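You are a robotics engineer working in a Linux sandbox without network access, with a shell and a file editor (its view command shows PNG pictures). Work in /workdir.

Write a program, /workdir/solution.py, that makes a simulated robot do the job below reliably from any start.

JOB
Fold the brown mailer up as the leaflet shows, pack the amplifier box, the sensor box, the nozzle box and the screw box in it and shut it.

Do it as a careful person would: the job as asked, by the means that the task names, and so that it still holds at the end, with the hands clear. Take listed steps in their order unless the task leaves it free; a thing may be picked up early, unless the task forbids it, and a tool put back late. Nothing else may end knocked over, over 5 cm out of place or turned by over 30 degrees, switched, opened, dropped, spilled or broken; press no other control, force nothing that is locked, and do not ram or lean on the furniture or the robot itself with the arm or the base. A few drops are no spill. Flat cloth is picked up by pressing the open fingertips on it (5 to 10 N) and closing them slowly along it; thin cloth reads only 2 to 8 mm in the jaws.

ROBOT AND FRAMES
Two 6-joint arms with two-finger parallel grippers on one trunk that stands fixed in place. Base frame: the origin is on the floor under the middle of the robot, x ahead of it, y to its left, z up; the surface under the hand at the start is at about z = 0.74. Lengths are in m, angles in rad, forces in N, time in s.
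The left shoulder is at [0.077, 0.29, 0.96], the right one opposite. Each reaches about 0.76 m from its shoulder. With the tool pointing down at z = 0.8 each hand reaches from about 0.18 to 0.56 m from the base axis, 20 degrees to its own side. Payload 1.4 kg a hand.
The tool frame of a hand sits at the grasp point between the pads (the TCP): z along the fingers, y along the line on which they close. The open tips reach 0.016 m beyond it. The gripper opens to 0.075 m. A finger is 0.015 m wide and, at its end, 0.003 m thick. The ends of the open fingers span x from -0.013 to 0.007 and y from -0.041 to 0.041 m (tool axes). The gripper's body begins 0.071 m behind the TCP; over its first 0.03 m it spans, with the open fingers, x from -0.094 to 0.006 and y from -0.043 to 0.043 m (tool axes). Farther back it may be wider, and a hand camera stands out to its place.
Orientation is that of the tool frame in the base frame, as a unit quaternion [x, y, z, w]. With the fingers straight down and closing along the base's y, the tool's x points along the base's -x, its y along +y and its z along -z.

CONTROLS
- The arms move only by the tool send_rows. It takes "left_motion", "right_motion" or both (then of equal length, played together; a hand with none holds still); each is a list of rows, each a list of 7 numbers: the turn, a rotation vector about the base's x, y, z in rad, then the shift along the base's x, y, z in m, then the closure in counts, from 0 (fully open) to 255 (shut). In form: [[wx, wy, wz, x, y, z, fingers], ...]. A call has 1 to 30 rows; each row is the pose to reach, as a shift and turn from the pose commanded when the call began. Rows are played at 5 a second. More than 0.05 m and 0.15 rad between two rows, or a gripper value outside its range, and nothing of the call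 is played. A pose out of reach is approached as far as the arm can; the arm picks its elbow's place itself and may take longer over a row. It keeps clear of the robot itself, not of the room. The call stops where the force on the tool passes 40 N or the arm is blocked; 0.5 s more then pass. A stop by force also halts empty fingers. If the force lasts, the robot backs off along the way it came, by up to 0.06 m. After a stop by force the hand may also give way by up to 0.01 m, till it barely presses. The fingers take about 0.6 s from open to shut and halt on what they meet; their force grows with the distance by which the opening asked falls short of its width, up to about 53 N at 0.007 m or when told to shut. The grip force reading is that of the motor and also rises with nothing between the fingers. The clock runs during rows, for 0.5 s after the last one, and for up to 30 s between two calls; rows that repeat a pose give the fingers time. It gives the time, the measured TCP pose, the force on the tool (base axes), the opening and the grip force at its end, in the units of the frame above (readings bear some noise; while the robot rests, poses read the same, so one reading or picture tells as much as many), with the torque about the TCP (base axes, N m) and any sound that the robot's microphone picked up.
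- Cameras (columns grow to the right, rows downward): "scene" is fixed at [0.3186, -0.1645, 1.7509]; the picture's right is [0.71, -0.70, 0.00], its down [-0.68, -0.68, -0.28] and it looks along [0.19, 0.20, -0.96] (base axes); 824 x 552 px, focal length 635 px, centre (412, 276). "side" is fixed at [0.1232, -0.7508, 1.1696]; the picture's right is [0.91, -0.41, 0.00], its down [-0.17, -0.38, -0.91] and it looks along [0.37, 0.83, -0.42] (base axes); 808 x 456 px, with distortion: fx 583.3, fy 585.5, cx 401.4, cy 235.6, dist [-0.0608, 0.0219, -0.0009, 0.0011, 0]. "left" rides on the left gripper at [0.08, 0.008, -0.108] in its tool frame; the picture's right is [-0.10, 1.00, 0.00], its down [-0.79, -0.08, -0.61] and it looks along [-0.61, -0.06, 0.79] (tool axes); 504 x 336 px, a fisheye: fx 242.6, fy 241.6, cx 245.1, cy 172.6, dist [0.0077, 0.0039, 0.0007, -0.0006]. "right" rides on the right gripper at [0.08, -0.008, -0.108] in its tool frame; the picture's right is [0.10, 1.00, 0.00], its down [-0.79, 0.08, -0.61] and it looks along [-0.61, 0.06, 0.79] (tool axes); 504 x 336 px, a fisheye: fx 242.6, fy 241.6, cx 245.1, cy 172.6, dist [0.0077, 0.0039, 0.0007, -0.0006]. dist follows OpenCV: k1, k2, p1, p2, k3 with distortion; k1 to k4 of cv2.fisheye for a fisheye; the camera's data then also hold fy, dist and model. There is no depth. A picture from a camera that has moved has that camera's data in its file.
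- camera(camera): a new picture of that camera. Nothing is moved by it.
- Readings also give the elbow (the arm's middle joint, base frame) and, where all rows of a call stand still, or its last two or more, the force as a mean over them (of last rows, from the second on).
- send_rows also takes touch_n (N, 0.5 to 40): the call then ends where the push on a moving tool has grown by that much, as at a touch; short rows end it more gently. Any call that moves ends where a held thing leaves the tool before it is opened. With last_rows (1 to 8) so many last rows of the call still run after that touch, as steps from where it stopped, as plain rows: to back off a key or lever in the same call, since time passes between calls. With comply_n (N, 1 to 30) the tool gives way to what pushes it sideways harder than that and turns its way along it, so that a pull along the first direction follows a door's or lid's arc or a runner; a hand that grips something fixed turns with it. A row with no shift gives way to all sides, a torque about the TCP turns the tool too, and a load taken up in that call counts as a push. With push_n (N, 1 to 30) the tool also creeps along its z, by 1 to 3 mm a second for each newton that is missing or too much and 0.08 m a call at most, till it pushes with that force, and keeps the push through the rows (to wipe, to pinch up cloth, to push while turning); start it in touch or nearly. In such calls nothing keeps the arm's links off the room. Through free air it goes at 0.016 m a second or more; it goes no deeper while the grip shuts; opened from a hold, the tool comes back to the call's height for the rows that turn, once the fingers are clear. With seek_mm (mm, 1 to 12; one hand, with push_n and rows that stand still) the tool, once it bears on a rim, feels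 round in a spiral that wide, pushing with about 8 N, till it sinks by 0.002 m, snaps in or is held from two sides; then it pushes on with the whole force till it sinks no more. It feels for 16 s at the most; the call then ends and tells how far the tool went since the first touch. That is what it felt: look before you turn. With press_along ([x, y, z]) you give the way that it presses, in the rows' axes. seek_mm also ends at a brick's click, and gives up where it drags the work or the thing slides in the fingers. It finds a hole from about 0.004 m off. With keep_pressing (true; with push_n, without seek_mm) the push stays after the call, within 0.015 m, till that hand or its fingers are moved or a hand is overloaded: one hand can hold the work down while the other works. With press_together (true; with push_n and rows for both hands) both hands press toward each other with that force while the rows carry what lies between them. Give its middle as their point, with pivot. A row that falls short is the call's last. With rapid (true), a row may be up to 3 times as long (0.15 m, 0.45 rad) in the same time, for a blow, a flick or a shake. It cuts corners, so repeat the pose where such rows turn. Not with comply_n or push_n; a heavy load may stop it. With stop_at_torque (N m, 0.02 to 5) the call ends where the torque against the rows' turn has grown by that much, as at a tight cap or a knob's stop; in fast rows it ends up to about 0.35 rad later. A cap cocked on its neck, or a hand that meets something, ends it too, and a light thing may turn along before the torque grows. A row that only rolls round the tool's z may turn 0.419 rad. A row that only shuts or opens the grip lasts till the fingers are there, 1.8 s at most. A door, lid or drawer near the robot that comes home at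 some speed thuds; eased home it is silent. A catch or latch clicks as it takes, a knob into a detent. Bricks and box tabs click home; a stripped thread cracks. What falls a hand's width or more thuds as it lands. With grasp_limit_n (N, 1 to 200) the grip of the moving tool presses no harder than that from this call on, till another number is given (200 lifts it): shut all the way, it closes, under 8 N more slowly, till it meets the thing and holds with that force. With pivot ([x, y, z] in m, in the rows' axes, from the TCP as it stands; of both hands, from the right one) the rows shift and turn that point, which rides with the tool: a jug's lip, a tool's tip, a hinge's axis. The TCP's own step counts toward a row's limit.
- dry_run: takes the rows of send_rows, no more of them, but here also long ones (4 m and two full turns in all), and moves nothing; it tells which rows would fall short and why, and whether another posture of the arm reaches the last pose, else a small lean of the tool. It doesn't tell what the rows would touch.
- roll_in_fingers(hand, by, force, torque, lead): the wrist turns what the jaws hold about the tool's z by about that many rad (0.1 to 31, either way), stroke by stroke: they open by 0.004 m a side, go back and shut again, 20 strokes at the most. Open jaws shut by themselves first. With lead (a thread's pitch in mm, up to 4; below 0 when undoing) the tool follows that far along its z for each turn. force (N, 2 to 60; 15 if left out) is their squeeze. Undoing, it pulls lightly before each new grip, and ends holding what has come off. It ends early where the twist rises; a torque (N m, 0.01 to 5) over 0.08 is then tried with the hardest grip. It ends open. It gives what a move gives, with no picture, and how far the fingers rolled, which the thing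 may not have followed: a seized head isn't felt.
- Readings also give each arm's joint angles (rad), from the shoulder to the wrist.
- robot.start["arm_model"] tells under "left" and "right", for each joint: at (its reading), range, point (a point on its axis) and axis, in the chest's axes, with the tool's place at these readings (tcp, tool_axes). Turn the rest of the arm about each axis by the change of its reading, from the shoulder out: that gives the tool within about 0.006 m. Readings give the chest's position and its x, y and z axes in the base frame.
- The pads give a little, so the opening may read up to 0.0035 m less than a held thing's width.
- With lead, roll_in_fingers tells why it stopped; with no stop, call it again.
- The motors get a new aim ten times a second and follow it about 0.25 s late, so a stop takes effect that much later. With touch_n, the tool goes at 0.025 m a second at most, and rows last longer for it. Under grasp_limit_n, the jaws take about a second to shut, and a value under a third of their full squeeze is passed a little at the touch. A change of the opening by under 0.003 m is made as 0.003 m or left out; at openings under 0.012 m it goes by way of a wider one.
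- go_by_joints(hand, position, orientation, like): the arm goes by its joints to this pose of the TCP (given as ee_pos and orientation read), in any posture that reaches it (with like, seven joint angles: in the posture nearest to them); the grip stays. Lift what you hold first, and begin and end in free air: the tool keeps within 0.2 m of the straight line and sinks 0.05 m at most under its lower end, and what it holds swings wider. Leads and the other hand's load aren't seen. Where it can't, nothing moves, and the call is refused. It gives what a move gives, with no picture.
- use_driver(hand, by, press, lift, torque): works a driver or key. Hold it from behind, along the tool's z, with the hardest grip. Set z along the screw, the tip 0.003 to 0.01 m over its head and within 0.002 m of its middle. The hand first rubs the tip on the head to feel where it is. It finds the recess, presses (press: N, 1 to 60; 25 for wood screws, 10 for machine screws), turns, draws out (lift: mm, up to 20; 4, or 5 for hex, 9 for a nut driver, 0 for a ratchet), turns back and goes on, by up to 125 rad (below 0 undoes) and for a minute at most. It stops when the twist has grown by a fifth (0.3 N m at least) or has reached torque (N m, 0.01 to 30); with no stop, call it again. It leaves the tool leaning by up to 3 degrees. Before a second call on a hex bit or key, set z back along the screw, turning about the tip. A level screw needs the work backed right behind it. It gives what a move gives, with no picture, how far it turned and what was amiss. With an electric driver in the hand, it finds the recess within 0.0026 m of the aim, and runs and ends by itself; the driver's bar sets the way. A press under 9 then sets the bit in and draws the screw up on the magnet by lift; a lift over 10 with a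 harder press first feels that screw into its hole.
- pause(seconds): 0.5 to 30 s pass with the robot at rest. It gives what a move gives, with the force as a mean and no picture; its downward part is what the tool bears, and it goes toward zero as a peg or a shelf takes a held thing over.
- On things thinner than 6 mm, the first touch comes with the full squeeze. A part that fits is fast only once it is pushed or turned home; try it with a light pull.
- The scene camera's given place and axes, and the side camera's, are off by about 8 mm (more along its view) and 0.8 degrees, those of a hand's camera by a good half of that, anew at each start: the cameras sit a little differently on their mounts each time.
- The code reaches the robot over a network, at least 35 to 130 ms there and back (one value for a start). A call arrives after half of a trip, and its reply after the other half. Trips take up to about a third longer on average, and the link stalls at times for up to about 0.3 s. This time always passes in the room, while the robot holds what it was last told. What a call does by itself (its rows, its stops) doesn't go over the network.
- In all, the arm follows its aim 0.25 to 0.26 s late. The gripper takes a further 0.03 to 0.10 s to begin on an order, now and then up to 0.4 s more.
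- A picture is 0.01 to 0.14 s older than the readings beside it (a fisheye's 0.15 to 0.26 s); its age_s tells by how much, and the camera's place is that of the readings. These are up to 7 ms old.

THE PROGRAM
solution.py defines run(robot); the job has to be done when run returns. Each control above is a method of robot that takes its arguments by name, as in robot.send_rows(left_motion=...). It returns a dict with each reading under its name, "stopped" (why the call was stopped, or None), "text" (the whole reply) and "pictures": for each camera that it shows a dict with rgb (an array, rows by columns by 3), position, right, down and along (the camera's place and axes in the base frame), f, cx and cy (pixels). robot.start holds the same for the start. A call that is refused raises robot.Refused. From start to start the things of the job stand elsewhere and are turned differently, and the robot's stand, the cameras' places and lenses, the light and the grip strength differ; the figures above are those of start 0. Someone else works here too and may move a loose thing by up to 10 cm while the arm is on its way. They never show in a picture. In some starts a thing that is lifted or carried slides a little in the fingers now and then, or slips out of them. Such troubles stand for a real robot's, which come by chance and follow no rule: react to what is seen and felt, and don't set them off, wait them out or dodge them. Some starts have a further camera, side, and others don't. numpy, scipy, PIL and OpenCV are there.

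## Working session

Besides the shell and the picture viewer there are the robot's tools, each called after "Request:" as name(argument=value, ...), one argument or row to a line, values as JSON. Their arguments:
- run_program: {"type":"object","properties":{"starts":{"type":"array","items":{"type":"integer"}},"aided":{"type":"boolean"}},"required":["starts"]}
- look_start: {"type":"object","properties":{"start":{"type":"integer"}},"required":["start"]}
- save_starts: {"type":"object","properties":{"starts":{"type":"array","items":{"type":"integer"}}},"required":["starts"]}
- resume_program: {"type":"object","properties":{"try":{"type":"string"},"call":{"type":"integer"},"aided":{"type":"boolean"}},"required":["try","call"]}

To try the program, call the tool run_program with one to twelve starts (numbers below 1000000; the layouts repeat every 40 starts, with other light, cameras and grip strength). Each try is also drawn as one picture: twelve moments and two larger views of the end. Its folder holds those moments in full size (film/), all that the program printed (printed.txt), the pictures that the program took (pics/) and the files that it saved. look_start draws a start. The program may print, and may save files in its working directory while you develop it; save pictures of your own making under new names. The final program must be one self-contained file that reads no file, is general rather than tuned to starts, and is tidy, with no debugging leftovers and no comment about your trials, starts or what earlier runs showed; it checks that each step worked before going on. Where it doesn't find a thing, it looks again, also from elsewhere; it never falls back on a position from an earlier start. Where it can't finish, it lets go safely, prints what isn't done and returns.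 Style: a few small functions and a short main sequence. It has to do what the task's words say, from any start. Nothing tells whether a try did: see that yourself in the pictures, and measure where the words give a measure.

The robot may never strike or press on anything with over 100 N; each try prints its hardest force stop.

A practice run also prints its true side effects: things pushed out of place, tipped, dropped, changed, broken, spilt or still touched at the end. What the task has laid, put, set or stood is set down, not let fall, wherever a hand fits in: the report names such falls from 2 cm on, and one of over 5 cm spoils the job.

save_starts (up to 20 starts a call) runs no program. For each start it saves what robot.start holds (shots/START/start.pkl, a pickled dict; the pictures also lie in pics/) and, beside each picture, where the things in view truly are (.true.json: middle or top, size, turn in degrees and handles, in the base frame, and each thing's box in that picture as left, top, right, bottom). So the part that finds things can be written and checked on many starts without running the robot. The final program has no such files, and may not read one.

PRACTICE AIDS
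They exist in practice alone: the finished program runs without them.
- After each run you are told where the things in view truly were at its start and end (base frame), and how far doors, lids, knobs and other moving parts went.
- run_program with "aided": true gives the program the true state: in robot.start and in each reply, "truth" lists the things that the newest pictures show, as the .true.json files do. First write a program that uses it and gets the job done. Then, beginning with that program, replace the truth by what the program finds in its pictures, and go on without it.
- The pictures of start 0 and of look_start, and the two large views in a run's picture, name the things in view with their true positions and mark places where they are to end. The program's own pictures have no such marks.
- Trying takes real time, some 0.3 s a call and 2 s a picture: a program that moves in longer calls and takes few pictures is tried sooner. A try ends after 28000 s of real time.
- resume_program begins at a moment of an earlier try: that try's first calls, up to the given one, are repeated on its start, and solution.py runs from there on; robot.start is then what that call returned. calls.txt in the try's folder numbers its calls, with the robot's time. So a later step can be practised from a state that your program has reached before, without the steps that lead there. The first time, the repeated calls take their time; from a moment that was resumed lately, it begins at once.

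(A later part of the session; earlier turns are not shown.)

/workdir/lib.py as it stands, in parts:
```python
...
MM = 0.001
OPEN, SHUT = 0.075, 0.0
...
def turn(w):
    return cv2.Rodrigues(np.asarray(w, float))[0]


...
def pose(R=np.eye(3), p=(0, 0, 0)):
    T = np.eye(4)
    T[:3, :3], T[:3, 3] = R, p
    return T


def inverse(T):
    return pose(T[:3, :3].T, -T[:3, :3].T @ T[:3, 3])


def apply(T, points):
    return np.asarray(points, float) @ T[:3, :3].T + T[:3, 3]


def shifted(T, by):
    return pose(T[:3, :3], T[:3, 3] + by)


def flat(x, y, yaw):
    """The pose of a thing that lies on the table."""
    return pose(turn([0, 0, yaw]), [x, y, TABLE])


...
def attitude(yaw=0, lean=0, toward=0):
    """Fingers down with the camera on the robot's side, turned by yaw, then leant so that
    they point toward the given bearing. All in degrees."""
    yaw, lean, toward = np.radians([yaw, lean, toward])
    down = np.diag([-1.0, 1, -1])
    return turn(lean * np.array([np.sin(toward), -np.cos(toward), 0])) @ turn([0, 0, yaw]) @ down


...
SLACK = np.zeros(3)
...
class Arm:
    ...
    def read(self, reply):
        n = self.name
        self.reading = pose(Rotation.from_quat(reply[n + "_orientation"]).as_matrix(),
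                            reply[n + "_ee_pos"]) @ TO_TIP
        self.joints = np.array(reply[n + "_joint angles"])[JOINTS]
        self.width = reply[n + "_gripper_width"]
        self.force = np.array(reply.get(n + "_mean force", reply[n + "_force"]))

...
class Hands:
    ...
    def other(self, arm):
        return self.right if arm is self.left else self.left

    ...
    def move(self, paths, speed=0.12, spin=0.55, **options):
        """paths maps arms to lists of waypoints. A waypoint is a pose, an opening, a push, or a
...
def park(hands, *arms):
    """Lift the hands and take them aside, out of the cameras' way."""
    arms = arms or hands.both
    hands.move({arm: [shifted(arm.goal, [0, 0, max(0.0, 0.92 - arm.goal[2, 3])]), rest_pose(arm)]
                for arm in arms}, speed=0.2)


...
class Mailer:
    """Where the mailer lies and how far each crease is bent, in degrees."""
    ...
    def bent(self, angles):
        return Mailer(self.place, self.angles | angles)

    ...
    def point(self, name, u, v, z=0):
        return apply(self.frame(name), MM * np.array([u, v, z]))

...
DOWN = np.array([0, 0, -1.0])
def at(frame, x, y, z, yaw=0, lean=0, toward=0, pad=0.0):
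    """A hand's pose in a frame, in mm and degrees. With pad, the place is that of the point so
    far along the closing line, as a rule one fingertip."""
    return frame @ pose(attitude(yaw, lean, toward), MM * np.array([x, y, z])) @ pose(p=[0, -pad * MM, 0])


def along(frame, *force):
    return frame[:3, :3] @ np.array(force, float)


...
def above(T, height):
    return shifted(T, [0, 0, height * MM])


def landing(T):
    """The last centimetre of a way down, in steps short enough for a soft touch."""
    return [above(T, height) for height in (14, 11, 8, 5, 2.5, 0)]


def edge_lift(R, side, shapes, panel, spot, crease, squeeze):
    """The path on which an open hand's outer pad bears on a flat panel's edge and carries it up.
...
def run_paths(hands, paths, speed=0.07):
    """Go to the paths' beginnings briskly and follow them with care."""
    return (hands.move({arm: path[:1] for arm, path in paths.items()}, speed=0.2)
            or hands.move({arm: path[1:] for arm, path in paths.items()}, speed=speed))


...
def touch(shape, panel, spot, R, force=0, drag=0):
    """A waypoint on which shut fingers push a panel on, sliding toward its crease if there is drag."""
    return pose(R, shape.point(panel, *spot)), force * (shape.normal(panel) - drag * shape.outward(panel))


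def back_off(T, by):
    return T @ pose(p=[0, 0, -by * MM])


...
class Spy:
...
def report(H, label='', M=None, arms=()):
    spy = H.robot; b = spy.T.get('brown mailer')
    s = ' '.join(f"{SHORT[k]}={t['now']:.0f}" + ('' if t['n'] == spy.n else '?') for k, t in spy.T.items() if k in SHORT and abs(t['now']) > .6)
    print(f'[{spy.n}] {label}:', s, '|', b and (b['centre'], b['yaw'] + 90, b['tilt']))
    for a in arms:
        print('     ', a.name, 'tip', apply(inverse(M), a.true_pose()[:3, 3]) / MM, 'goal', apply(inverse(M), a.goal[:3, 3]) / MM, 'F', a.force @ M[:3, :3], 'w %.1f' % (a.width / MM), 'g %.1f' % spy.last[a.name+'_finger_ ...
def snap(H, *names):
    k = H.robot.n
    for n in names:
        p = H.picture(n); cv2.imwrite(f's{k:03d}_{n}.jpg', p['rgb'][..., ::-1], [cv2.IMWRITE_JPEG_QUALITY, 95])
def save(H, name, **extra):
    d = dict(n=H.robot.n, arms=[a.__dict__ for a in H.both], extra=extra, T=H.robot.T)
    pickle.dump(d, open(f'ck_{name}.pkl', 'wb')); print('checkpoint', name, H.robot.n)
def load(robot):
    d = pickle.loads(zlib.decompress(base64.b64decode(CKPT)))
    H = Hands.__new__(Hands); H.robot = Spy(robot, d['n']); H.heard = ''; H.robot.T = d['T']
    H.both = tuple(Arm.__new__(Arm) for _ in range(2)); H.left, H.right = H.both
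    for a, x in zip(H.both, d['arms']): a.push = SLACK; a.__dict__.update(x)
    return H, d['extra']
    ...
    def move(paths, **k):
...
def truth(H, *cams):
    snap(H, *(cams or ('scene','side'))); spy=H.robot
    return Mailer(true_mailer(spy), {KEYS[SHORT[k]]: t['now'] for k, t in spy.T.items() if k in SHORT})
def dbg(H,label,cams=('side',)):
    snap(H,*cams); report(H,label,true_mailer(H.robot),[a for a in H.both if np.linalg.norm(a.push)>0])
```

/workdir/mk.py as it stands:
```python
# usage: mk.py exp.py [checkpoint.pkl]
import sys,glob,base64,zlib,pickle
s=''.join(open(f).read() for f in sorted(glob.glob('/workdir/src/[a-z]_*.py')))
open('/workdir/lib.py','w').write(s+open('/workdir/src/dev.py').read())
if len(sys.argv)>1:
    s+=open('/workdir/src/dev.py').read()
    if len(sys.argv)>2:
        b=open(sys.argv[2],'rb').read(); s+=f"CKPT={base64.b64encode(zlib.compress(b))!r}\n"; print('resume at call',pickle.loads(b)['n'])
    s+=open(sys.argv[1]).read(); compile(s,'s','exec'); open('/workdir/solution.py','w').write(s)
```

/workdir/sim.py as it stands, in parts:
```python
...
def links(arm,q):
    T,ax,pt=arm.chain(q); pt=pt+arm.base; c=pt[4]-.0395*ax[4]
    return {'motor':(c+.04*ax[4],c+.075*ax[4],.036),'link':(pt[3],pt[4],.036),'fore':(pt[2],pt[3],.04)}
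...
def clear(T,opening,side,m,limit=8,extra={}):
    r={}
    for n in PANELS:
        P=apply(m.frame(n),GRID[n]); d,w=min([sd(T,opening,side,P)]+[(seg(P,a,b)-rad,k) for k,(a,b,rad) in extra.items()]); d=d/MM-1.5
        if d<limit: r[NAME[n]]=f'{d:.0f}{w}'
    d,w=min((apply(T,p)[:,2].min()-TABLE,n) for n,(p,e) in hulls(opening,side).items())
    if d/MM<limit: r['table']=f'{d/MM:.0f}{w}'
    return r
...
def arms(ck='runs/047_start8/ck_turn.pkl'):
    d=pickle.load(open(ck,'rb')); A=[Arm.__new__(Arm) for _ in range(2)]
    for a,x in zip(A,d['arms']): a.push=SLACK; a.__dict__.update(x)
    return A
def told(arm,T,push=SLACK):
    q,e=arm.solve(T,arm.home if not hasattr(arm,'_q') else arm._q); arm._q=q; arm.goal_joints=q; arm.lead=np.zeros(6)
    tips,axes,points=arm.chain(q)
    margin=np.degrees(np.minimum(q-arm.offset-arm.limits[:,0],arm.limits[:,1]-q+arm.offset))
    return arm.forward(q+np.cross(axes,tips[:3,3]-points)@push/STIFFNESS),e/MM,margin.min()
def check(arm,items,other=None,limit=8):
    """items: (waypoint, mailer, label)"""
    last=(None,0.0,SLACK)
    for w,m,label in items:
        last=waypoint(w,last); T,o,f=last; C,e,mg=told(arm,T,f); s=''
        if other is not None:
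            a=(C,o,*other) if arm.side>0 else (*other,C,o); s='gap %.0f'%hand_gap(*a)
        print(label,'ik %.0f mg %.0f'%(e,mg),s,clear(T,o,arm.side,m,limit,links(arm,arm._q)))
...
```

Request:
resume_program(
  try="062_start8",
  call=90,
  aided=true,
)

```text
start 8: the program ran to its end; ended at 292 s after 42 calls; force stops 0; side effects: none; picture: runs/064_start8/film.png
truly, at the start (base frame, m): brown mailer middle [0.401, 0.007, 0.741], turned -88.0 degrees; amplifier box middle [0.462, 0.265, 0.749], turned 133.0 degrees; brown mailer inside top [0.405, 0.007, 0.743], turned -88.0 degrees; sensor box middle [0.324, 0.325, 0.749], turned 123.0 degrees; nozzle box middle [0.532, -0.334, 0.749], turned -128.0 degrees; screw box middle [0.513, -0.239, 0.749], turned -66.0 degrees; brown mailer left front ear middle [0.315, 0.118, 0.741], turned to -0.0 degrees (shut 90.0, open 0.0); brown mailer left wall top middle [0.396, 0.162, 0.741], turned to 0.0 degrees (shut 90.0, open 0.0); brown mailer left inner wall middle [0.395, 0.194, 0.741], turned to 0.0 degrees (shut 90.0, open 0.0); brown mailer left outer wall middle [0.397, 0.13, 0.741], turned to -0.0 degrees (shut 90.0, open 0.0); brown mailer front wall middle [0.318, 0.005, 0.741], turned to 0.0 degrees (shut 90.0, open 0.0); brown mailer left back ear middle [0.479, 0.123, 0.741], turned to 0.0 degrees (shut 90.0, open 0.0); brown mailer back wall middle [0.484, 0.01, 0.741], turned to -0.0 degrees (shut 90.0, open 0.0); blue t-shirt middle [0.478, -0.602, 0.73], its own corners (two of the hem, then the upper outer ends) [[0.555, -0.418, 0.722], [0.627, -0.493, 0.722], [0.454, -0.602, 0.733], [0.508, -0.618, 0.729]], the middle of its top edge [0.684, -0.715, 0.732], 29%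 lying open; brown mailer right front ear middle [0.322, -0.109, 0.741], turned to -0.0 degrees (shut 90.0, open 0.0); brown mailer left lid wing middle [0.562, 0.115, 0.741], turned to 0.0 degrees (shut 90.0, open 0.0)
truly, at the end (base frame, m): brown mailer middle [0.406, -0.003, 0.741], turned -91.0 degrees; amplifier box middle [0.421, 0.394, 0.749], turned 179.0 degrees; brown mailer inside top [0.41, -0.003, 0.743], turned -91.0 degrees; sensor box middle [0.324, 0.325, 0.749], turned 123.0 degrees; nozzle box middle [0.532, -0.334, 0.749], turned -128.0 degrees; screw box middle [0.413, -0.33, 0.749], turned -1.0 degrees; brown mailer right inner wall middle [0.403, -0.189, 0.742], turned to -0.0 degrees (shut 90.0, open 0.0); brown mailer left inner wall middle [0.41, 0.184, 0.743], turned to 0.1 degrees (shut 90.0, open 0.0); blue t-shirt middle [0.478, -0.602, 0.73], its own corners (two of the hem, then the upper outer ends) [[0.555, -0.418, 0.722], [0.627, -0.493, 0.722], [0.454, -0.602, 0.733], [0.508, -0.618, 0.729]], the middle of its top edge [0.684, -0.715, 0.732], 29% lying open; brown mailer left front ear middle [0.341, 0.105, 0.771], turned to -43.8 degrees (shut 90.0, open 0.0); brown mailer right front ear middle [0.337, -0.109, 0.771], turned to -43.8 degrees (shut 90.0, open 0.0); brown mailer right wall top middle [0.403, -0.158, 0.742], turned to -0.0 degrees (shut 90.0, open 0.0); brown mailer left wall top middle [0.409, 0.152, 0.742], turned to -0.1 degrees (shut 90.0, open 0.0); brown mailer right outer wall middle [0.404, -0.125, 0.742], turned to 0.1 degrees (shut 90.0, open 0.0); brown mailer right lid wing middle [0.468, -0.107, 0.85], turned to 0.1 degrees (shut 90.0, open 0.0); brown mailer left outer wall middle [0.409, 0.12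, 0.742], turned to 0.8 degrees (shut 90.0, open 0.0)
truly, parts that move: brown mailer left front ear turns from 90 (shut) to 0 (open) degrees: -0 at the start, -76.9 to 0.3 on the way, -43.8 at the end; brown mailer left wall top turns from 90 (shut) to 0 (open) degrees: 0 at the start, -0.1 to 0 on the way, -0.1 at the end; brown mailer left inner wall turns from 90 (shut) to 0 (open) degrees: 0 at the start, 0 to 0.1 on the way, 0.1 at the end; brown mailer left outer wall turns from 90 (shut) to 0 (open) degrees: -0 at the start, -0 to 0.8 on the way, 0.8 at the end; brown mailer front wall turns from 90 (shut) to 0 (open) degrees: 0 at the start, 0 to 162.2 on the way, 96.8 at the end; brown mailer left back ear turns from 90 (shut) to 0 (open) degrees: 0 at the start, -44.2 to 0 on the way, -44.1 at the end; brown mailer back wall turns from 90 (shut) to 0 (open) degrees: -0 at the start, -0 to 95.8 on the way, 95.5 at the end; brown mailer right front ear turns from 90 (shut) to 0 (open) degrees: -0 at the start, -76.9 to 0.4 on the way, -43.8 at the end
[105] lifted: F=1 Lbe=-44? B=83 lid=-24 Rbe=-44 flap=-1 | ([0.429, 0.053, 0.796], -90.0, 14)
[108] propped: F=1 Lbe=-44? B=93 lid=-21 Rbe=-44? | ([0.431, 0.051, 0.748], 270.0, 7)
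[113] held: F=14 Lbe=-44 B=93 lid=-21 Rbe=-44 | ([0.431, 0.05, 0.741], 270.0, 0)
      right tip [  8.7 -14.8  -0.7] goal [  8. -10.   4.] F [-0.2  1.  20.3] w 0.0 g 36.9 rot 0.7
[117] 130: Lfe=-13 F=142 Lbe=-44 B=93 Rfe=-13 lid=-21 Rbe=-44 | ([0.431, 0.05, 0.741], 270.0, 0)
      left tip [-23.7  20.4  20.7] goal [-20.3  30.   32.8] F [-6.5 -4.  12.8] w 0.0 g 35.1 rot 2.2
      right tip [  9.7 -14.9  -1.2] goal [  8. -10.   4.] F [-1.4  1.9 18.9] w 0.0 g 37.2 rot 0.7
[121] flat: Lfe=-77 F=162 Lbe=-44 B=93 Rfe=-77 lid=-21 Rbe=-44? | ([0.431, 0.05, 0.741], 270.0, 0)
      left tip [-20.7  19.6  15.4] goal [-12.   30.   30.5] F [-6.7 -5.4 22.1] w 0.0 g 34.6 rot 2.8
[126] done: Lfe=-44? F=97 Lbe=-44? B=92? Rfe=-44 lid=-21? Rbe=-44? | ([0.431, 0.039, 0.741], 267.0, 0)
checkpoint F 126
[132] turned: Lfe=-44 Lo=1 F=97? Lbe=-44? B=96? Rfe=-44 lid=-22? Rbe=-44? flap=-1? | ([0.406, -0.003, 0.741], -1.0, 0)
checkpoint turn 132
```

```bash
cd /workdir
cat > t.py <<'E'
from sim import *
L,R=arms()
m=Mailer(flat(.406,0,0),{'front':93,'back':93,'lid':-22}|{(e,s):-44 for e in ('front ear','back ear') for s in (1,-1)})
W=m.place
def worst(d,skip): 
    v=[(float(''.join(c for c in x.split('f')[0].split('b')[0].split('w')[0].split('c')[0].split('m')[0].split('l')[0].split('r')[0])),k+':'+x) for k,x in d.items() if k not in skip]
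    return min(v) if v else (30,'')
for name,e,key in (('front ear',-1,'Lfe'),('back ear',1,'Lbe')):
  res=[]
  for yaw in (-90,-60,-30,0):
    for lean in (30,42,55):
      for tw in (-90,-70,-50):
        ws=[]
        for a in (-70,0,60,110,155):
            sh=m.bent({(name,1):max(a,-44)}); T,f=touch(m.bent({(name,1):a}),(name,1),(e*76,130),attitude(yaw,lean,tw),2.5)
            if hasattr(L,'_q'): del L._q
            C,err,mg=told(L,T,f); d=clear(T,0,1,sh,30,links(L,L._q)); w=worst(d,(key,)); own=worst({key:d.get(key,'30')},())[0]
            ws.append((min(w[0],30-30*err,mg),int(own),w[1]))
        res.append((sum(min(w[0],15) for w in ws),yaw,lean,tw,[(int(a),b,c if a<8 else '') for a,b,c in ws]))
  for r in sorted(res,reverse=True)[:5]: print(name,r[1:])
E
python3 t.py
```

```text
front ear (-90, 30, -90, [(23, 1, ''), (13, -4, ''), (13, -4, ''), (11, -3, ''), (1, -5, 'F:1f-1')])
front ear (-90, 42, -90, [(22, -3, ''), (12, -4, ''), (11, -3, ''), (11, -3, ''), (-1, -4, 'F:-1f-1')])
front ear (-60, 30, -70, [(19, 5, ''), (13, -3, ''), (11, -4, ''), (12, -3, ''), (-4, -4, 'F:-4f-1')])
front ear (-90, 30, -70, [(23, 4, ''), (13, -1, ''), (12, -4, ''), (11, -5, ''), (-5, -4, 'F:-5f-1')])
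front ear (0, 55, -70, [(23, -3, ''), (14, -3, ''), (12, -1, ''), (6, -2, 'Lw:6f-3'), (-4, -6, 'F:-4f-1')])
back ear (-90, 55, -70, [(-8, -5, 'Lw:-8f+4'), (11, -3, ''), (10, -3, ''), (10, -2, ''), (6, -2, 'Lw:6body')])
back ear (-90, 42, -50, [(-12, -6, 'Lw:-12body'), (11, -2, ''), (9, -3, ''), (10, -3, ''), (11, -1, '')])
back ear (0, 55, -50, [(0, -5, 'Lw:0body'), (11, -3, ''), (11, -2, ''), (10, -1, ''), (-8, -2, 'Lw:-8f+4')])
back ear (-90, 30, -50, [(-16, -5, 'Lw:-16body'), (4, -3, 'Lw:4f+1'), (12, -4, ''), (11, -3, ''), (12, -3, '')])
back ear (0, 55, -90, [(13, -3, ''), (15, -3, ''), (15, -1, ''), (-6, -1, 'Lw:-6body'), (-16, -6, 'Lw:-16body')])
```

```bash
cd /workdir; cat > src/h_sides.py <<'E'


# ---------------------------------------------------------------- ears and side walls, lid away from the robot

def astride(mailer, side, inward, forward):
    """The attitude of a hand that comes from one side, with its closing line across the side wall."""
    return mailer.place[:3, :3] @ turn([-side * np.radians(inward), 0, 0]) @ attitude(0, forward, 0)


def aside(mailer, T, side, v=230, z=170):
    """A pose moved out to one side of the mailer and up."""
    u = apply(inverse(mailer.place), T[:3, 3])[0]
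    return pose(T[:3, :3], apply(mailer.place, [u, side * v * MM, z * MM]))


def hold_floor(hands, mailer, arm):
    T = pose(astride(mailer, arm.side, 21, 22), mailer.point("floor", 0, 0, 4))
    hands.move({arm: [(aside(mailer, T, arm.side), SHUT), back_off(T, 130), back_off(T, 25)]}, speed=0.2)
    hands.move({arm: [above(T, 18), *landing(T), 15 * DOWN]}, speed=0.07)


def leave_floor(hands, mailer, arm):
    T = arm.goal
    hands.move({arm: [SLACK, back_off(T, 130), aside(mailer, T, arm.side)]}, speed=0.15)


EAR_ARCS = {"front ear": [(-68, 30, 90), (-30, 30, 90), (15, 30, 90), (60, 30, 90), (95, 30, 90), (125, 30, 85), (152, 28, 80)],
            "back ear": [(-64, 65, 88), (-30, 62, 85), (15, 58, 80), (60, 55, 72), (95, 50, 65), (125, 46, 60), (152, 42, 54)]}


def fold_ear(hands, mailer, arm, name):
    side, ear = arm.side, (name, arm.side)
    spot = (76 if name == "back ear" else -76), side * 129
    path = [touch(mailer.bent({ear: angle}), ear, spot,
                  mailer.place[:3, :3] @ attitude(-90 * side, lean, -toward * side), 2.5 * (angle > -50))
            for angle, lean, toward in EAR_ARCS[name]]
    first, last = path[0][0], path[3][0]
    hands.move({arm: [(aside(mailer, first, side, 200, 110), SHUT), aside(mailer, first, side, 160, 50), first]}, speed=0.15)
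    hands.move({arm: path[1:]}, speed=0.08)
    hands.robot.pause(seconds=15)
    dbg(hands, name, ('scene', arm.name))
    hands.move({arm: [(path[-2][0], SLACK), path[-3][0], last]}, speed=0.06)
    hands.move({arm: [aside(mailer, last, side, 150, 45), aside(mailer, last, side, 200, 110)]}, speed=0.15)
E
cat > exp.py <<'E'
def run(robot):
    H,X=load(robot); L,R=H.both; cam=X['cam']; m=Mailer(X['M'],{'front':92,'back':92,'lid':-22})
    for arm in H.both:
        hold_floor(H,m,H.other(arm))
        for n in EAR_ARCS: fold_ear(H,m,arm,n)
        leave_floor(H,m,H.other(arm))
    park(H); m=truth(H); report(H,'ears')
    save(H,'ears',M=m.place,cam=cam)
E
python3 mk.py exp.py runs/064_start8/ck_turn.pkl
```

```text
resume at call 132
```

Request:
resume_program(
  try="064_start8",
  call=132,
  aided=true,
)

```text
start 8: the program ran to its end; ended at 422 s after 37 calls; force stops 0; side effects: none; picture: runs/065_start8/film.png
truly, at the start (base frame, m): brown mailer middle [0.401, 0.007, 0.741], turned -88.0 degrees; amplifier box middle [0.462, 0.265, 0.749], turned 133.0 degrees; brown mailer inside top [0.405, 0.007, 0.743], turned -88.0 degrees; sensor box middle [0.324, 0.325, 0.749], turned 123.0 degrees; nozzle box middle [0.532, -0.334, 0.749], turned -128.0 degrees; screw box middle [0.513, -0.239, 0.749], turned -66.0 degrees; brown mailer left front ear middle [0.315, 0.118, 0.741], turned to -0.0 degrees (shut 90.0, open 0.0); brown mailer left wall top middle [0.396, 0.162, 0.741], turned to 0.0 degrees (shut 90.0, open 0.0); brown mailer left inner wall middle [0.395, 0.194, 0.741], turned to 0.0 degrees (shut 90.0, open 0.0); brown mailer left outer wall middle [0.397, 0.13, 0.741], turned to -0.0 degrees (shut 90.0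, open 0.0); brown mailer front wall middle [0.318, 0.005, 0.741], turned to 0.0 degrees (shut 90.0, open 0.0); brown mailer left back ear middle [0.479, 0.123, 0.741], turned to 0.0 degrees (shut 90.0, open 0.0); brown mailer back wall middle [0.484, 0.01, 0.741], turned to -0.0 degrees (shut 90.0, open 0.0); blue t-shirt middle [0.478, -0.602, 0.73], its own corners (two of the hem, then the upper outer ends) [[0.555, -0.418, 0.722], [0.627, -0.493, 0.722], [0.454, -0.602, 0.733], [0.508, -0.618, 0.729]], the middle of its top edge [0.684, -0.715, 0.732], 29% lying open; brown mailer right front ear middle [0.322, -0.109, 0.741], turned to -0.0 degrees (shut 90.0, open 0.0); brown mailer left lid wing middle [0.562, 0.115, 0.741], turned to 0.0 degrees (shut 90.0, open 0.0)
truly, at the end (base frame, m): brown mailer middle [0.422, -0.006, 0.741], turned -89.0 degrees; amplifier box middle [0.421, 0.394, 0.749], turned 179.0 degrees; brown mailer inside top [0.426, -0.006, 0.743], turned -89.0 degrees; sensor box middle [0.324, 0.325, 0.749], turned 123.0 degrees; nozzle box middle [0.532, -0.334, 0.749], turned -128.0 degrees; screw box middle [0.415, -0.33, 0.749], turned -1.0 degrees; brown mailer left inner wall middle [0.418, 0.18, 0.743], turned to 0.1 degrees (shut 90.0, open 0.0); brown mailer right inner wall middle [0.426, -0.193, 0.742], turned to 0.0 degrees (shut 90.0, open 0.0); blue t-shirt middle [0.478, -0.602, 0.73], its own corners (two of the hem, then the upper outer ends) [[0.555, -0.418, 0.722], [0.627, -0.493, 0.722], [0.454, -0.602, 0.733], [0.508, -0.618, 0.729]], the middle of its top edge [0.684, -0.715, 0.732], 29% lying open; brown mailer right front ear middle [0.374, -0.121, 0.769], turned to 2.9 degrees (shut 90.0, open 0.0); brown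 mailer left wall top middle [0.419, 0.148, 0.742], turned to 0.9 degrees (shut 90.0, open 0.0); brown mailer left front ear middle [0.369, 0.106, 0.769], turned to 4.1 degrees (shut 90.0, open 0.0); brown mailer right wall top middle [0.426, -0.161, 0.742], turned to 1.2 degrees (shut 90.0, open 0.0); brown mailer right outer wall middle [0.425, -0.129, 0.742], turned to 0.0 degrees (shut 90.0, open 0.0); brown mailer left outer wall middle [0.419, 0.116, 0.742], turned to 0.4 degrees (shut 90.0, open 0.0); brown mailer left lid wing middle [0.495, 0.098, 0.848], turned to 0.1 degrees (shut 90.0, open 0.0)
truly, parts that move: brown mailer left front ear turns from 90 (shut) to 0 (open) degrees: -0 at the start, -74.2 to 17.3 on the way, 4.1 at the end; brown mailer left wall top turns from 90 (shut) to 0 (open) degrees: 0 at the start, -0.1 to 2.3 on the way, 0.9 at the end; brown mailer left inner wall turns from 90 (shut) to 0 (open) degrees: 0 at the start, 0 to 0.1 on the way, 0.1 at the end; brown mailer left outer wall turns from 90 (shut) to 0 (open) degrees: -0 at the start, -0.6 to 0.6 on the way, 0.4 at the end; brown mailer front wall turns from 90 (shut) to 0 (open) degrees: 0 at the start, 0 to 161.4 on the way, 96 at the end; brown mailer left back ear turns from 90 (shut) to 0 (open) degrees: 0 at the start, -50.1 to 0 on the way, -44.3 at the end; brown mailer back wall turns from 90 (shut) to 0 (open) degrees: -0 at the start, -0 to 95.4 on the way, 89.7 at the end; brown mailer right front ear turns from 90 (shut) to 0 (open) degrees: -0 at the start, -74.2 to 17.3 on the way, 2.9 at the end
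[139] front ear: Lfe=4 Lt=1 F=102 Lbe=-44 B=94 Rfe=-41 Ro=1 lid=-22 Rbe=-44 flap=-1? | ([0.41, -0.008, 0.741], -2.0, 0)
      left tip [-59.4 106.4  19.1] goal [-38.8  60.5  22.8] F [ 3.  10.5  7.1] w 0.0 g 35.2 rot 10.2
      right tip [-9.6 -2.2 -0.6] goal [-4.2  4.9  4. ] F [ 0.4 -1.7 19. ] w 0.0 g 39.6 rot 1.5
[146] back ear: Lfe=4 Lt=1 F=96 Lbe=-44 B=90 Rfe=-41 lid=-22 Rbe=-44? flap=-1? | ([0.413, -0.008, 0.741], -5.0, 0)
      left tip [40.  56.1 39.1] goal [22.2 62.8 22.8] F [1.5 0.6 0.5] w 0.0 g 35.0 rot 4.6
      right tip [-10.   -2.2  -0.2] goal [-7.4  4.4  4. ] F [-0.6 -0.6 19.3] w 0.0 g 39.1 rot 1.1
[156] front ear: Lfe=4 Lt=1? F=99 Lbe=-44 B=90 Rfe=15 Rt=1 lid=-22 Rbe=-44? flap=-1? | ([0.414, -0.007, 0.741], -5.0, 0)
      left tip [-13.6   6.   -1. ] goal [-8.3  3.3  4. ] F [ 1.1  0.1 17.3] w 0.0 g 34.7 rot 1.0
      right tip [-66.6 -65.   14. ] goal [-37.9 -55.2  22.8] F [ 2.5 -0.6  0.8] w 0.0 g 39.0 rot 6.1
[163] back ear: Lfe=4 Lt=1? F=97 Lbe=-44? B=90 Rfe=4 Rt=1 lid=-22 Rbe=-44 flap=-1? | ([0.423, -0.006, 0.741], 1.0, 0)
      left tip [-14.9   5.4  -1.6] goal [-16.9   3.3   4. ] F [ 0.4  0.1 16. ] w 0.0 g 34.7 rot 1.0
      right tip [ 32.3 -45.2  39. ] goal [ 14.7 -54.1  22.8] F [-4.1 -2.8  0.5] w 0.0 g 39.5 rot 4.6
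[169] ears: Lfe=4 Lt=1 F=96? Lbe=-44? B=90? Rfe=3 Rt=1 lid=-22? Rbe=-44? flap=-1? | ([0.422, -0.006, 0.741], 1.0, 0)
checkpoint ears 169
```

```bash
cd /workdir
cat > t.py <<'E'
from sim import *
L,R=arms()
m=Mailer(flat(.406,0,0),{'front':84,'back':84,'lid':-22}|{(e,1):-44 for e in ('front ear','back ear')}|{(e,-1):88 for e in ('front ear','back ear')})
for v,lean in ((-20,42),(-30,35),(-25,45)):
    T=at(m.place,0,v,4,90,lean,90); check(R,[((T,.070,15*DOWN),m,f'hold {v} {lean}')],limit=10)
T=at(m.place,0,-25,4,90,42,90); C=told(R,T,15*DOWN)[0]
A={"front ear": [(-70,-90,35,90),(-30,-90,35,90),(15,-90,35,90),(60,-90,38,90),(95,-90,42,90),(125,-90,45,85),(152,-90,45,80)],
   "back ear": [(-70,0,58,90),(-30,0,58,90),(15,0,58,88),(60,-20,56,80),(95,-50,54,70),(125,-75,52,62),(152,-85,48,58)]}
for n,rows in A.items():
    it=[]
    for a,y,l,t in rows:
        it.append((touch(m.bent({(n,1):a}),(n,1),(76 if n[0]=='b' else -76,129),attitude(y,l,-t),2.5),m.bent({(n,1):max(a,-44)}),f'{n} {a}'))
    check(L,it,(C,.07))
E
python3 t.py
```

```text
hold -20 42 ik 0 mg 51  {'floor': '-0f+0', 'F': '-1f+3', 'B': '-1f-4', 'lid': '-1f-3', 'Rfe': '9body', 'Rbe': '9body', 'Rw': '1f-4', 'table': '1f+0'}
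hold -30 35 ik 0 mg 57  {'floor': '-1f+0', 'F': '-0f+4', 'B': '-0f-4', 'lid': '-0f-4', 'Rw': '2f-4', 'table': '1f+0'}
hold -25 45 ik 0 mg 48  {'floor': '-1f+0', 'F': '-1f+3', 'B': '-1f-4', 'lid': '-1f-3', 'Rfe': '1body', 'Rbe': '1body', 'Rw': '1f-4', 'table': '0f+0'}
front ear -70 ik 0 mg 38 gap 40 {'Lfe': '-4f+1'}
front ear -30 ik 0 mg 40 gap 47 {'Lfe': '-4f-0'}
front ear 15 ik 0 mg 48 gap 41 {'Lfe': '-4f+0'}
front ear 60 ik 0 mg 52 gap 31 {'Lfe': '-3f+0'}
front ear 95 ik 0 mg 51 gap 27 {'Lfe': '-3f+0'}
front ear 125 ik 0 mg 49 gap 23 {'Lfe': '-3f-0'}
front ear 152 ik 0 mg 43 gap 20 {'F': '0f-1', 'Lfe': '-4f-0'}
back ear -70 ik 0 mg 32 gap 102 {'Lbe': '-4f-1'}
back ear -30 ik 0 mg 32 gap 114 {'Lbe': '-3f-0'}
back ear 15 ik 0 mg 32 gap 109 {'Lbe': '-3f+0'}
back ear 60 ik 0 mg 37 gap 82 {'Lbe': '-2f-0'}
back ear 95 ik 0 mg 47 gap 37 {'Lbe': '-2f+0'}
back ear 125 ik 0 mg 42 gap 25 {'Lbe': '-2f-0'}
back ear 152 ik 0 mg 46 gap 20 {'Lbe': '-2f+0'}
```

```bash
cd /workdir; python3 - <<'E'
s=open('src/h_sides.py').read()
a=s.index('def hold_floor')
s=s[:a]+'''def hold_floor(hands, mailer, arm):
    """Press on the floor with spread fingers, which also keep the front and back wall from leaning in."""
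    T = at(mailer.place, 0, 24 * arm.side, 4, -90 * arm.side, 40, -90 * arm.side)
    hands.move({arm: [(aside(mailer, T, arm.side), SHUT), above(back_off(T, 60), 70), above(T, 25)]}, speed=0.2)
    hands.move({arm: [above(T, 18), 0.071, *landing(T), 15 * DOWN]}, speed=0.07)


def leave_floor(hands, mailer, arm):
    T = arm.goal
    hands.move({arm: [SLACK, above(T, 8), 0.02, above(back_off(T, 60), 70), aside(mailer, T, arm.side)]}, speed=0.15)


EAR_ARCS = {"front ear": [(-70, 90, 35, 90), (-30, 90, 35, 90), (15, 90, 35, 90), (60, 90, 38, 90), (95, 90, 42, 90),
                          (125, 90, 45, 85), (152, 90, 45, 80)],
            "back ear": [(-72, 0, 58, 90), (-30, 0, 58, 90), (15, 0, 58, 88), (60, 20, 56, 80), (95, 50, 54, 70),
                         (125, 75, 52, 62), (152, 85, 48, 58)]}


def fold_ear(hands, mailer, arm, name):
    side, ear = arm.side, (name, arm.side)
    end = 1 if name == "back ear" else -1
    path = [touch(mailer.bent({ear: angle}), ear, (74 * end, 129 * side),
                  mailer.place[:3, :3] @ attitude(-yaw * side, lean, -toward * side), 2.5 * (angle > -50))
            for angle, yaw, lean, toward in EAR_ARCS[name]]
    first, last = shifted(path[0][0], along(mailer.place, 0.014 * end, 0.004 * side, 0)), path[3][0]
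    hands.move({arm: [(aside(mailer, first, side, 210, 110), SHUT), aside(mailer, first, side, 170, 40), first]}, speed=0.15)
    hands.move({arm: path}, speed=0.08)
    hands.robot.pause(seconds=15)
    dbg(hands, name, ('scene', arm.name))
    hands.move({arm: [(path[-2][0], SLACK), path[-3][0], last]}, speed=0.06)
    hands.move({arm: [aside(mailer, last, side, 150, 45), aside(mailer, last, side, 200, 110)]}, speed=0.15)
'''
open('src/h_sides.py','w').write(s)
E
sed -i "s/'front':92,'back':92/'front':82,'back':82/" exp.py; python3 mk.py exp.py runs/064_start8/ck_turn.pkl
```

```text
resume at call 132
```

Request:
resume_program(
  try="064_start8",
  call=132,
  aided=true,
)

```text
start 8: the program ran to its end; ended at 437 s after 37 calls; force stops 0; side effects: none; picture: runs/066_start8/film.png
truly, at the start (base frame, m): brown mailer middle [0.401, 0.007, 0.741], turned -88.0 degrees; amplifier box middle [0.462, 0.265, 0.749], turned 133.0 degrees; brown mailer inside top [0.405, 0.007, 0.743], turned -88.0 degrees; sensor box middle [0.324, 0.325, 0.749], turned 123.0 degrees; nozzle box middle [0.532, -0.334, 0.749], turned -128.0 degrees; screw box middle [0.513, -0.239, 0.749], turned -66.0 degrees; brown mailer left front ear middle [0.315, 0.118, 0.741], turned to -0.0 degrees (shut 90.0, open 0.0); brown mailer left wall top middle [0.396, 0.162, 0.741], turned to 0.0 degrees (shut 90.0, open 0.0); brown mailer left inner wall middle [0.395, 0.194, 0.741], turned to 0.0 degrees (shut 90.0, open 0.0); brown mailer left outer wall middle [0.397, 0.13, 0.741], turned to -0.0 degrees (shut 90.0, open 0.0); brown mailer front wall middle [0.318, 0.005, 0.741], turned to 0.0 degrees (shut 90.0, open 0.0); brown mailer left back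 ear middle [0.479, 0.123, 0.741], turned to 0.0 degrees (shut 90.0, open 0.0); brown mailer back wall middle [0.484, 0.01, 0.741], turned to -0.0 degrees (shut 90.0, open 0.0); blue t-shirt middle [0.478, -0.602, 0.73], its own corners (two of the hem, then the upper outer ends) [[0.555, -0.418, 0.722], [0.627, -0.493, 0.722], [0.454, -0.602, 0.733], [0.508, -0.618, 0.729]], the middle of its top edge [0.684, -0.715, 0.732], 29% lying open; brown mailer right front ear middle [0.322, -0.109, 0.741], turned to -0.0 degrees (shut 90.0, open 0.0); brown mailer left lid wing middle [0.562, 0.115, 0.741], turned to 0.0 degrees (shut 90.0, open 0.0)
truly, at the end (base frame, m): brown mailer middle [0.407, -0.007, 0.741], turned -92.0 degrees; amplifier box middle [0.421, 0.394, 0.749], turned 179.0 degrees; brown mailer inside top [0.411, -0.007, 0.743], turned -92.0 degrees; sensor box middle [0.324, 0.325, 0.749], turned 123.0 degrees; nozzle box middle [0.532, -0.334, 0.749], turned -128.0 degrees; screw box middle [0.415, -0.33, 0.749], turned -1.0 degrees; brown mailer right inner wall middle [0.402, -0.193, 0.742], turned to -0.0 degrees (shut 90.0, open 0.0); brown mailer left inner wall middle [0.413, 0.18, 0.742], turned to 0.1 degrees (shut 90.0, open 0.0); blue t-shirt middle [0.478, -0.602, 0.73], its own corners (two of the hem, then the upper outer ends) [[0.555, -0.418, 0.722], [0.627, -0.493, 0.722], [0.454, -0.602, 0.733], [0.508, -0.618, 0.729]], the middle of its top edge [0.684, -0.715, 0.732], 29% lying open; brown mailer right wall top middle [0.402, -0.161, 0.742], turned to -0.0 degrees (shut 90.0, open 0.0); brown mailer left wall top middle [0.412, 0.148, 0.742], turned to -0.1 degrees (shut 90.0, open 0.0); brown mailer right outer wall middle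 [0.403, -0.129, 0.742], turned to 0.1 degrees (shut 90.0, open 0.0); brown mailer right front ear middle [0.368, -0.091, 0.773], turned to 100.7 degrees (shut 90.0, open 0.0); brown mailer left front ear middle [0.373, 0.082, 0.773], turned to 96.6 degrees (shut 90.0, open 0.0); brown mailer left outer wall middle [0.411, 0.116, 0.742], turned to 0.4 degrees (shut 90.0, open 0.0); brown mailer right lid wing middle [0.507, -0.113, 0.839], turned to 0.1 degrees (shut 90.0, open 0.0)
truly, parts that move: brown mailer left front ear turns from 90 (shut) to 0 (open) degrees: -0 at the start, -41.1 to 161.7 on the way, 96.6 at the end; brown mailer left wall top turns from 90 (shut) to 0 (open) degrees: 0 at the start, -0.1 to 0 on the way, -0.1 at the end; brown mailer left inner wall turns from 90 (shut) to 0 (open) degrees: 0 at the start, 0 to 0.1 on the way, 0.1 at the end; brown mailer left outer wall turns from 90 (shut) to 0 (open) degrees: -0 at the start, -0 to 0.6 on the way, 0.4 at the end; brown mailer front wall turns from 90 (shut) to 0 (open) degrees: 0 at the start, 0 to 96 on the way, 78.2 at the end; brown mailer left back ear turns from 90 (shut) to 0 (open) degrees: 0 at the start, -44 to 167.4 on the way, 100.4 at the end; brown mailer back wall turns from 90 (shut) to 0 (open) degrees: -0 at the start, -0 to 95.4 on the way, 73.6 at the end; brown mailer right front ear turns from 90 (shut) to 0 (open) degrees: -0 at the start, -41.1 to 167.6 on the way, 100.7 at the end
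[139] front ear: Lfe=162 F=80 Lbe=-44 B=82 Rfe=-41 lid=-22? Rbe=-44 flap=-1? | ([0.409, -0.007, 0.741], -2.0, 0)
      left tip [-47.8  61.6  20.8] goal [-41.5  59.5  24. ] F [5.1 2.5 0.2] w 0.0 g 34.4 rot 1.7
      right tip [ -5.6 -23.1   1. ] goal [ -2.7 -20.1   4. ] F [ 0.7 -1.5 19.5] w 71.0 g 0.0 rot 0.8
[146] back ear: Lfe=97 F=81 Lbe=167 B=81 Rfe=-41 lid=-22 Rbe=-44 flap=-1? | ([0.409, -0.007, 0.741], -2.0, 0)
      left tip [42.7 56.2 33.2] goal [33.2 60.8 24. ] F [-6.1  2.4  0.5] w 0.0 g 35.0 rot 2.8
      right tip [ -6.  -22.9   0.8] goal [ -2.7 -20.1   4. ] F [ 0.4 -1.2 19.5] w 71.0 g 0.1 rot 0.8
[156] front ear: Lfe=97 F=74 Lbe=100 B=81 Rfe=168 lid=-22 Rbe=-44? flap=-1? | ([0.408, -0.006, 0.741], -2.0, 0)
      left tip [-6.8 29.   0.5] goal [-2.5 26.9  4. ] F [ 0.8 -0.1 18.1] w 71.0 g 0.1 rot 0.9
      right tip [-51.2 -53.3  19. ] goal [-38.5 -54.   24. ] F [ 4.   0.6 -1.2] w 0.0 g 38.6 rot 2.8
[163] back ear: Lfe=97 F=78 Lbe=100 B=74 Rfe=101 lid=-22 Rbe=165 flap=-1? | ([0.408, -0.006, 0.741], -2.0, 0)
      left tip [-7.9 29.2 -0.1] goal [-2.5 26.9  4. ] F [ 0.4 -0.6 17.7] w 71.0 g 0.0 rot 1.0
      right tip [ 46.8 -47.   34.4] goal [ 36.2 -52.7  24. ] F [-5.5 -5.   2.1] w 0.0 g 38.9 rot 2.9
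[169] ears: Lfe=97 F=78? Lbe=100? B=74? Rfe=101 lid=-22? Rbe=99? flap=-1? | ([0.407, -0.007, 0.741], -2.0, 0)
checkpoint ears 169
```

```bash
cd /workdir
python3 - <<'E'
s=open('src/h_sides.py').read()
s=s.replace("def hold_floor(hands, mailer, arm):","def hold_floor(hands, mailer, arm, opening):").replace("above(T, 18), 0.071,","above(T, 18), opening,")
s=s.replace("(125, 90, 45, 85), (152, 90, 45, 80)]","(118, 90, 45, 85), (138, 90, 45, 80)]").replace("(125, 75, 52, 62), (152, 85, 48, 58)]","(118, 72, 52, 63), (136, 82, 49, 59)]")
s=s.replace("2.5 * (angle > -50))","2 * (angle > -50))")
s+='''

def right_walls(hands, mailer, arm):
    """Push the front and the back wall up till their ears stand on the floor."""
    side = arm.side
    for wall, end, yaw, lean in (("front", -1, 90, 40), ("back", 1, 0, 60)):
        R = mailer.place[:3, :3] @ attitude(-yaw * side, lean, -90 * side)
        ready, near, home = (touch(mailer.bent({wall: angle}), wall, (92 * end, 70 * side), R, force)
                             for angle, force in ((45, 0), (75, 0), (94, 4)))
        first = shifted(ready[0], along(mailer.place, 0.005 * end, 0, 0.008))
        hands.move({arm: [(aside(mailer, first, side, 200, 110), SHUT), aside(mailer, first, side, 140, 50), first]}, speed=0.15)
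        hands.move({arm: [near, home, home[0], (first, SLACK)]}, speed=0.05)
        hands.move({arm: [aside(mailer, first, side, 140, 50), aside(mailer, first, side, 200, 110)]}, speed=0.15)


def rolled(mailer, side, outer, bend):
    return mailer.bent({("outer", side): outer, ("top", side): bend / 2, ("inner", side): bend / 2})


def lift_side(hands, mailer, arm):
    side = arm.side
    shapes = [rolled(mailer, side, a - min(0.3 * a, 8), 2 * min(0.3 * a, 8)) for a in (0, 4, 9, 15, 22, 30, 38)]
    run_paths(hands, {arm: edge_lift(astride(mailer, side, 6, 12), side, shapes, ("inner", side), (0, side * 214.5),
                                     mailer.point("floor", 0, side * 93, 1.5), 7.5)})


# The outer fingertip's place (v, z), the opening, the lean inward, and the push inward and down.
TUCK = [(245, 50, 0, 58, 0, 0), (235, 8, 0, 58, 0, 0), (160, 7, 0, 58, 0, 0), (143, 10, 0, 58, 0.5, -2), (133, 27, 0, 58, 2.5, -3),
        (117, 38, 0, 58, 4, -2), (95, 40, 0, 58, 7, 0), (95, 40, 55, 58, 9, 2), (95, 40, 52, 45, 8, 4), (95, 40, 46, 30, 6, 6),
        (95, 32, 42, 20, 4, 6), (95, 26, 35, 12, 3, 5), (95, 22, 22, 5, 3, 4), (95, 20, 8, 3, 2, 4)]


def tuck_path(mailer, side):
    path = []
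    for v, z, opening, lean, inward, down in TUCK:
        R = astride(mailer, side, lean, 22)
        outer_tip = apply(mailer.place, MM * np.array([0, side * v, z]))
        path.append((pose(R, outer_tip - R[:, 1] * side * opening * MM / 2), opening * MM,
                     along(mailer.place, 0, -side * inward, -down)))
    return path
'''
open('src/h_sides.py','w').write(s)
E
python3 mk.py; cat > t.py <<'E'
from sim import *
L,R=arms()
m=Mailer(flat(.406,0,0),{'front':91,'back':91,'lid':-22}|{(e,s):88 for e in ('front ear','back ear') for s in (1,-1)})
T=at(m.place,0,-24,4,90,40,90); C=told(R,T,15*DOWN)[0]; check(R,[((T,.045),m,'hold')])
S=[(15,20,10)]*3+[(15,20,10),(35,20,10),(60,20,10),(90,20,10),(90,35,10),(90,55,10),(90,80,8),(90,90,25),(90,90,47),(90,90,72),(90,90,90)]
check(L,[(w,m.bent({('outer',1):a,('top',1):b,('inner',1):c}),str((a,b,c))) for w,(a,b,c) in zip(tuck_path(m,1),S)],(C,.045))
for wall,end,yaw,lean in (("front", -1, 90, 40), ("back", 1, 0, 60)):
    check(L,[(touch(m.bent({wall:a}),wall,(92*end,70),attitude(-yaw,lean,-90),f),m.bent({wall:min(max(a,75),91)}),wall) for a,f in ((45,0),(75,0),(94,4))],(C,.045))
E
python3 t.py
```

```text
hold ik 0 mg 53  {'floor': '-2f+0', 'F': '4f+3', 'B': '4f-3', 'lid': '3f-3', 'Rw': '6f-4', 'table': '1f+0'}
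(15, 20, 10) ik 0 mg 30 gap 173 {}
(15, 20, 10) ik 0 mg 30 gap 173 {'table': '6f+0'}
(15, 20, 10) ik 0 mg 36 gap 128 {'Li': '3f-2', 'table': '5f+0'}
(15, 20, 10) ik 0 mg 38 gap 111 {'Lo': '-3f-0', 'Lt': '-3f-0', 'Li': '-7f-3', 'table': '8f+0'}
(35, 20, 10) ik 0 mg 39 gap 92 {'Lo': '-3f-0', 'Lt': '-3f-0', 'Li': '-1f-0'}
(60, 20, 10) ik 0 mg 39 gap 83 {'Lo': '0f+0', 'Lt': '3f-0', 'Li': '7f-0'}
(90, 20, 10) ik 0 mg 39 gap 65 {'Lfe': '-0f-0', 'Lbe': '2f+0', 'Lo': '0f-0'}
(90, 35, 10) ik 0 mg 39 gap 34 {'Lfe': '-0f+0', 'Lbe': '2f+0', 'Lo': '1f+0', 'Li': '-0f-0'}
(90, 55, 10) ik 0 mg 43 gap 31 {'Lfe': '-0f+0', 'Lbe': '1f+0', 'Lo': '1f+0', 'Li': '0f-0'}
(90, 80, 8) ik 0 mg 49 gap 26 {'Lfe': '1f+0', 'Lbe': '2f+0', 'Lo': '1f+0', 'Li': '0f-0'}
(90, 90, 25) ik 0 mg 54 gap 24 {'flap': '8f-3', 'Lfe': '1f+0', 'Lbe': '2f+0', 'Lo': '0f+0', 'Li': '-0f-0'}
(90, 90, 47) ik 0 mg 58 gap 22 {'lid': '6f-3', 'flap': '6f-3', 'Lfe': '1f+0', 'Lbe': '2f+0', 'Lw': '6f+3', 'Lo': '0f+0', 'Lt': '7f+0', 'Li': '-0f-0'}
(90, 90, 72) ik 0 mg 62 gap 19 {'lid': '5f-3', 'Lfe': '1f+0', 'Lbe': '2f+0', 'Lw': '4f+3', 'Lo': '0f+0', 'Lt': '4f+0', 'Li': '1f-0'}
(90, 90, 90) ik 0 mg 62 gap 21 {'lid': '5f-3', 'Lfe': '1f-1', 'Lbe': '1f-0', 'Lw': '4f+3', 'Lo': '0f+0', 'Lt': '-4f-1', 'Li': '-4f-1'}
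front ik 0 mg 41 gap 23 {'F': '2f+1', 'Lfe': '2f+1'}
front ik 0 mg 46 gap 24 {'F': '-4f-1', 'Lfe': '-3f+1'}
front ik 0 mg 49 gap 23 {'F': '-2f-0', 'Lfe': '-2f+1'}
back ik 0 mg 31 gap 70 {'B': '6f-1', 'Lbe': '7f-0', 'Lw': '-7body'}
back ik 0 mg 31 gap 73 {'B': '-4f+0', 'lid': '5f-0', 'Lbe': '-3f+0', 'Lw': '-8f-4'}
back ik 0 mg 31 gap 72 {'B': '-4f+0', 'lid': '5f-0', 'Lbe': '-4f+0', 'Lw': '-7f-3'}
```

```bash
cd /workdir; python3 - <<'E'
s=open('src/h_sides.py').read()
s=s.replace('("back", 1, 0, 60))','("back", 1, 0, 68))').replace("(92 * end, 70 * side)","(90 * end, 76 * side)").replace("astride(mailer, side, lean, 22)","astride(mailer, side, lean, 26)")
s=s.replace("    dbg(hands, name, ('scene', arm.name))\n","")
open('src/h_sides.py','w').write(s)
E
cat > exp.py <<'E'
def run(robot):
    H,X=load(robot); L,R=H.both; cam=X['cam']; m=Mailer(X['M'],{'front':82,'back':82,'lid':-22})
    for arm in H.both:
        hold_floor(H,m,H.other(arm),.071)
        for n in EAR_ARCS: fold_ear(H,m,arm,n)
        if arm is L: leave_floor(H,m,R)
    H.move({L:[.04]}); m=truth(H,'scene','side','left'); report(H,'ears')
    right_walls(H,m,R); m=Mailer(truth(H,'scene','side','left','right').place); report(H,'raised')
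    save(H,'raised',M=m.place,cam=cam)
    lift_side(H,m,R); truth(H,'scene','right'); report(H,'lifted')
    save(H,'lifted',M=m.place,cam=cam)
    P=tuck_path(m,-1)
    for i,j in ((0,7),(7,9),(9,11),(11,13),(13,14)):
        H.move({R:P[i:j]},speed=.08); snap(H,'scene','right'); report(H,'tuck%d'%j,m.place,[R])
    H.move({R:[SLACK,.03]}); snap(H,'scene','right'); report(H,'open',m.place,[R])
E
python3 mk.py exp.py runs/064_start8/ck_turn.pkl
```

```text
resume at call 132
```

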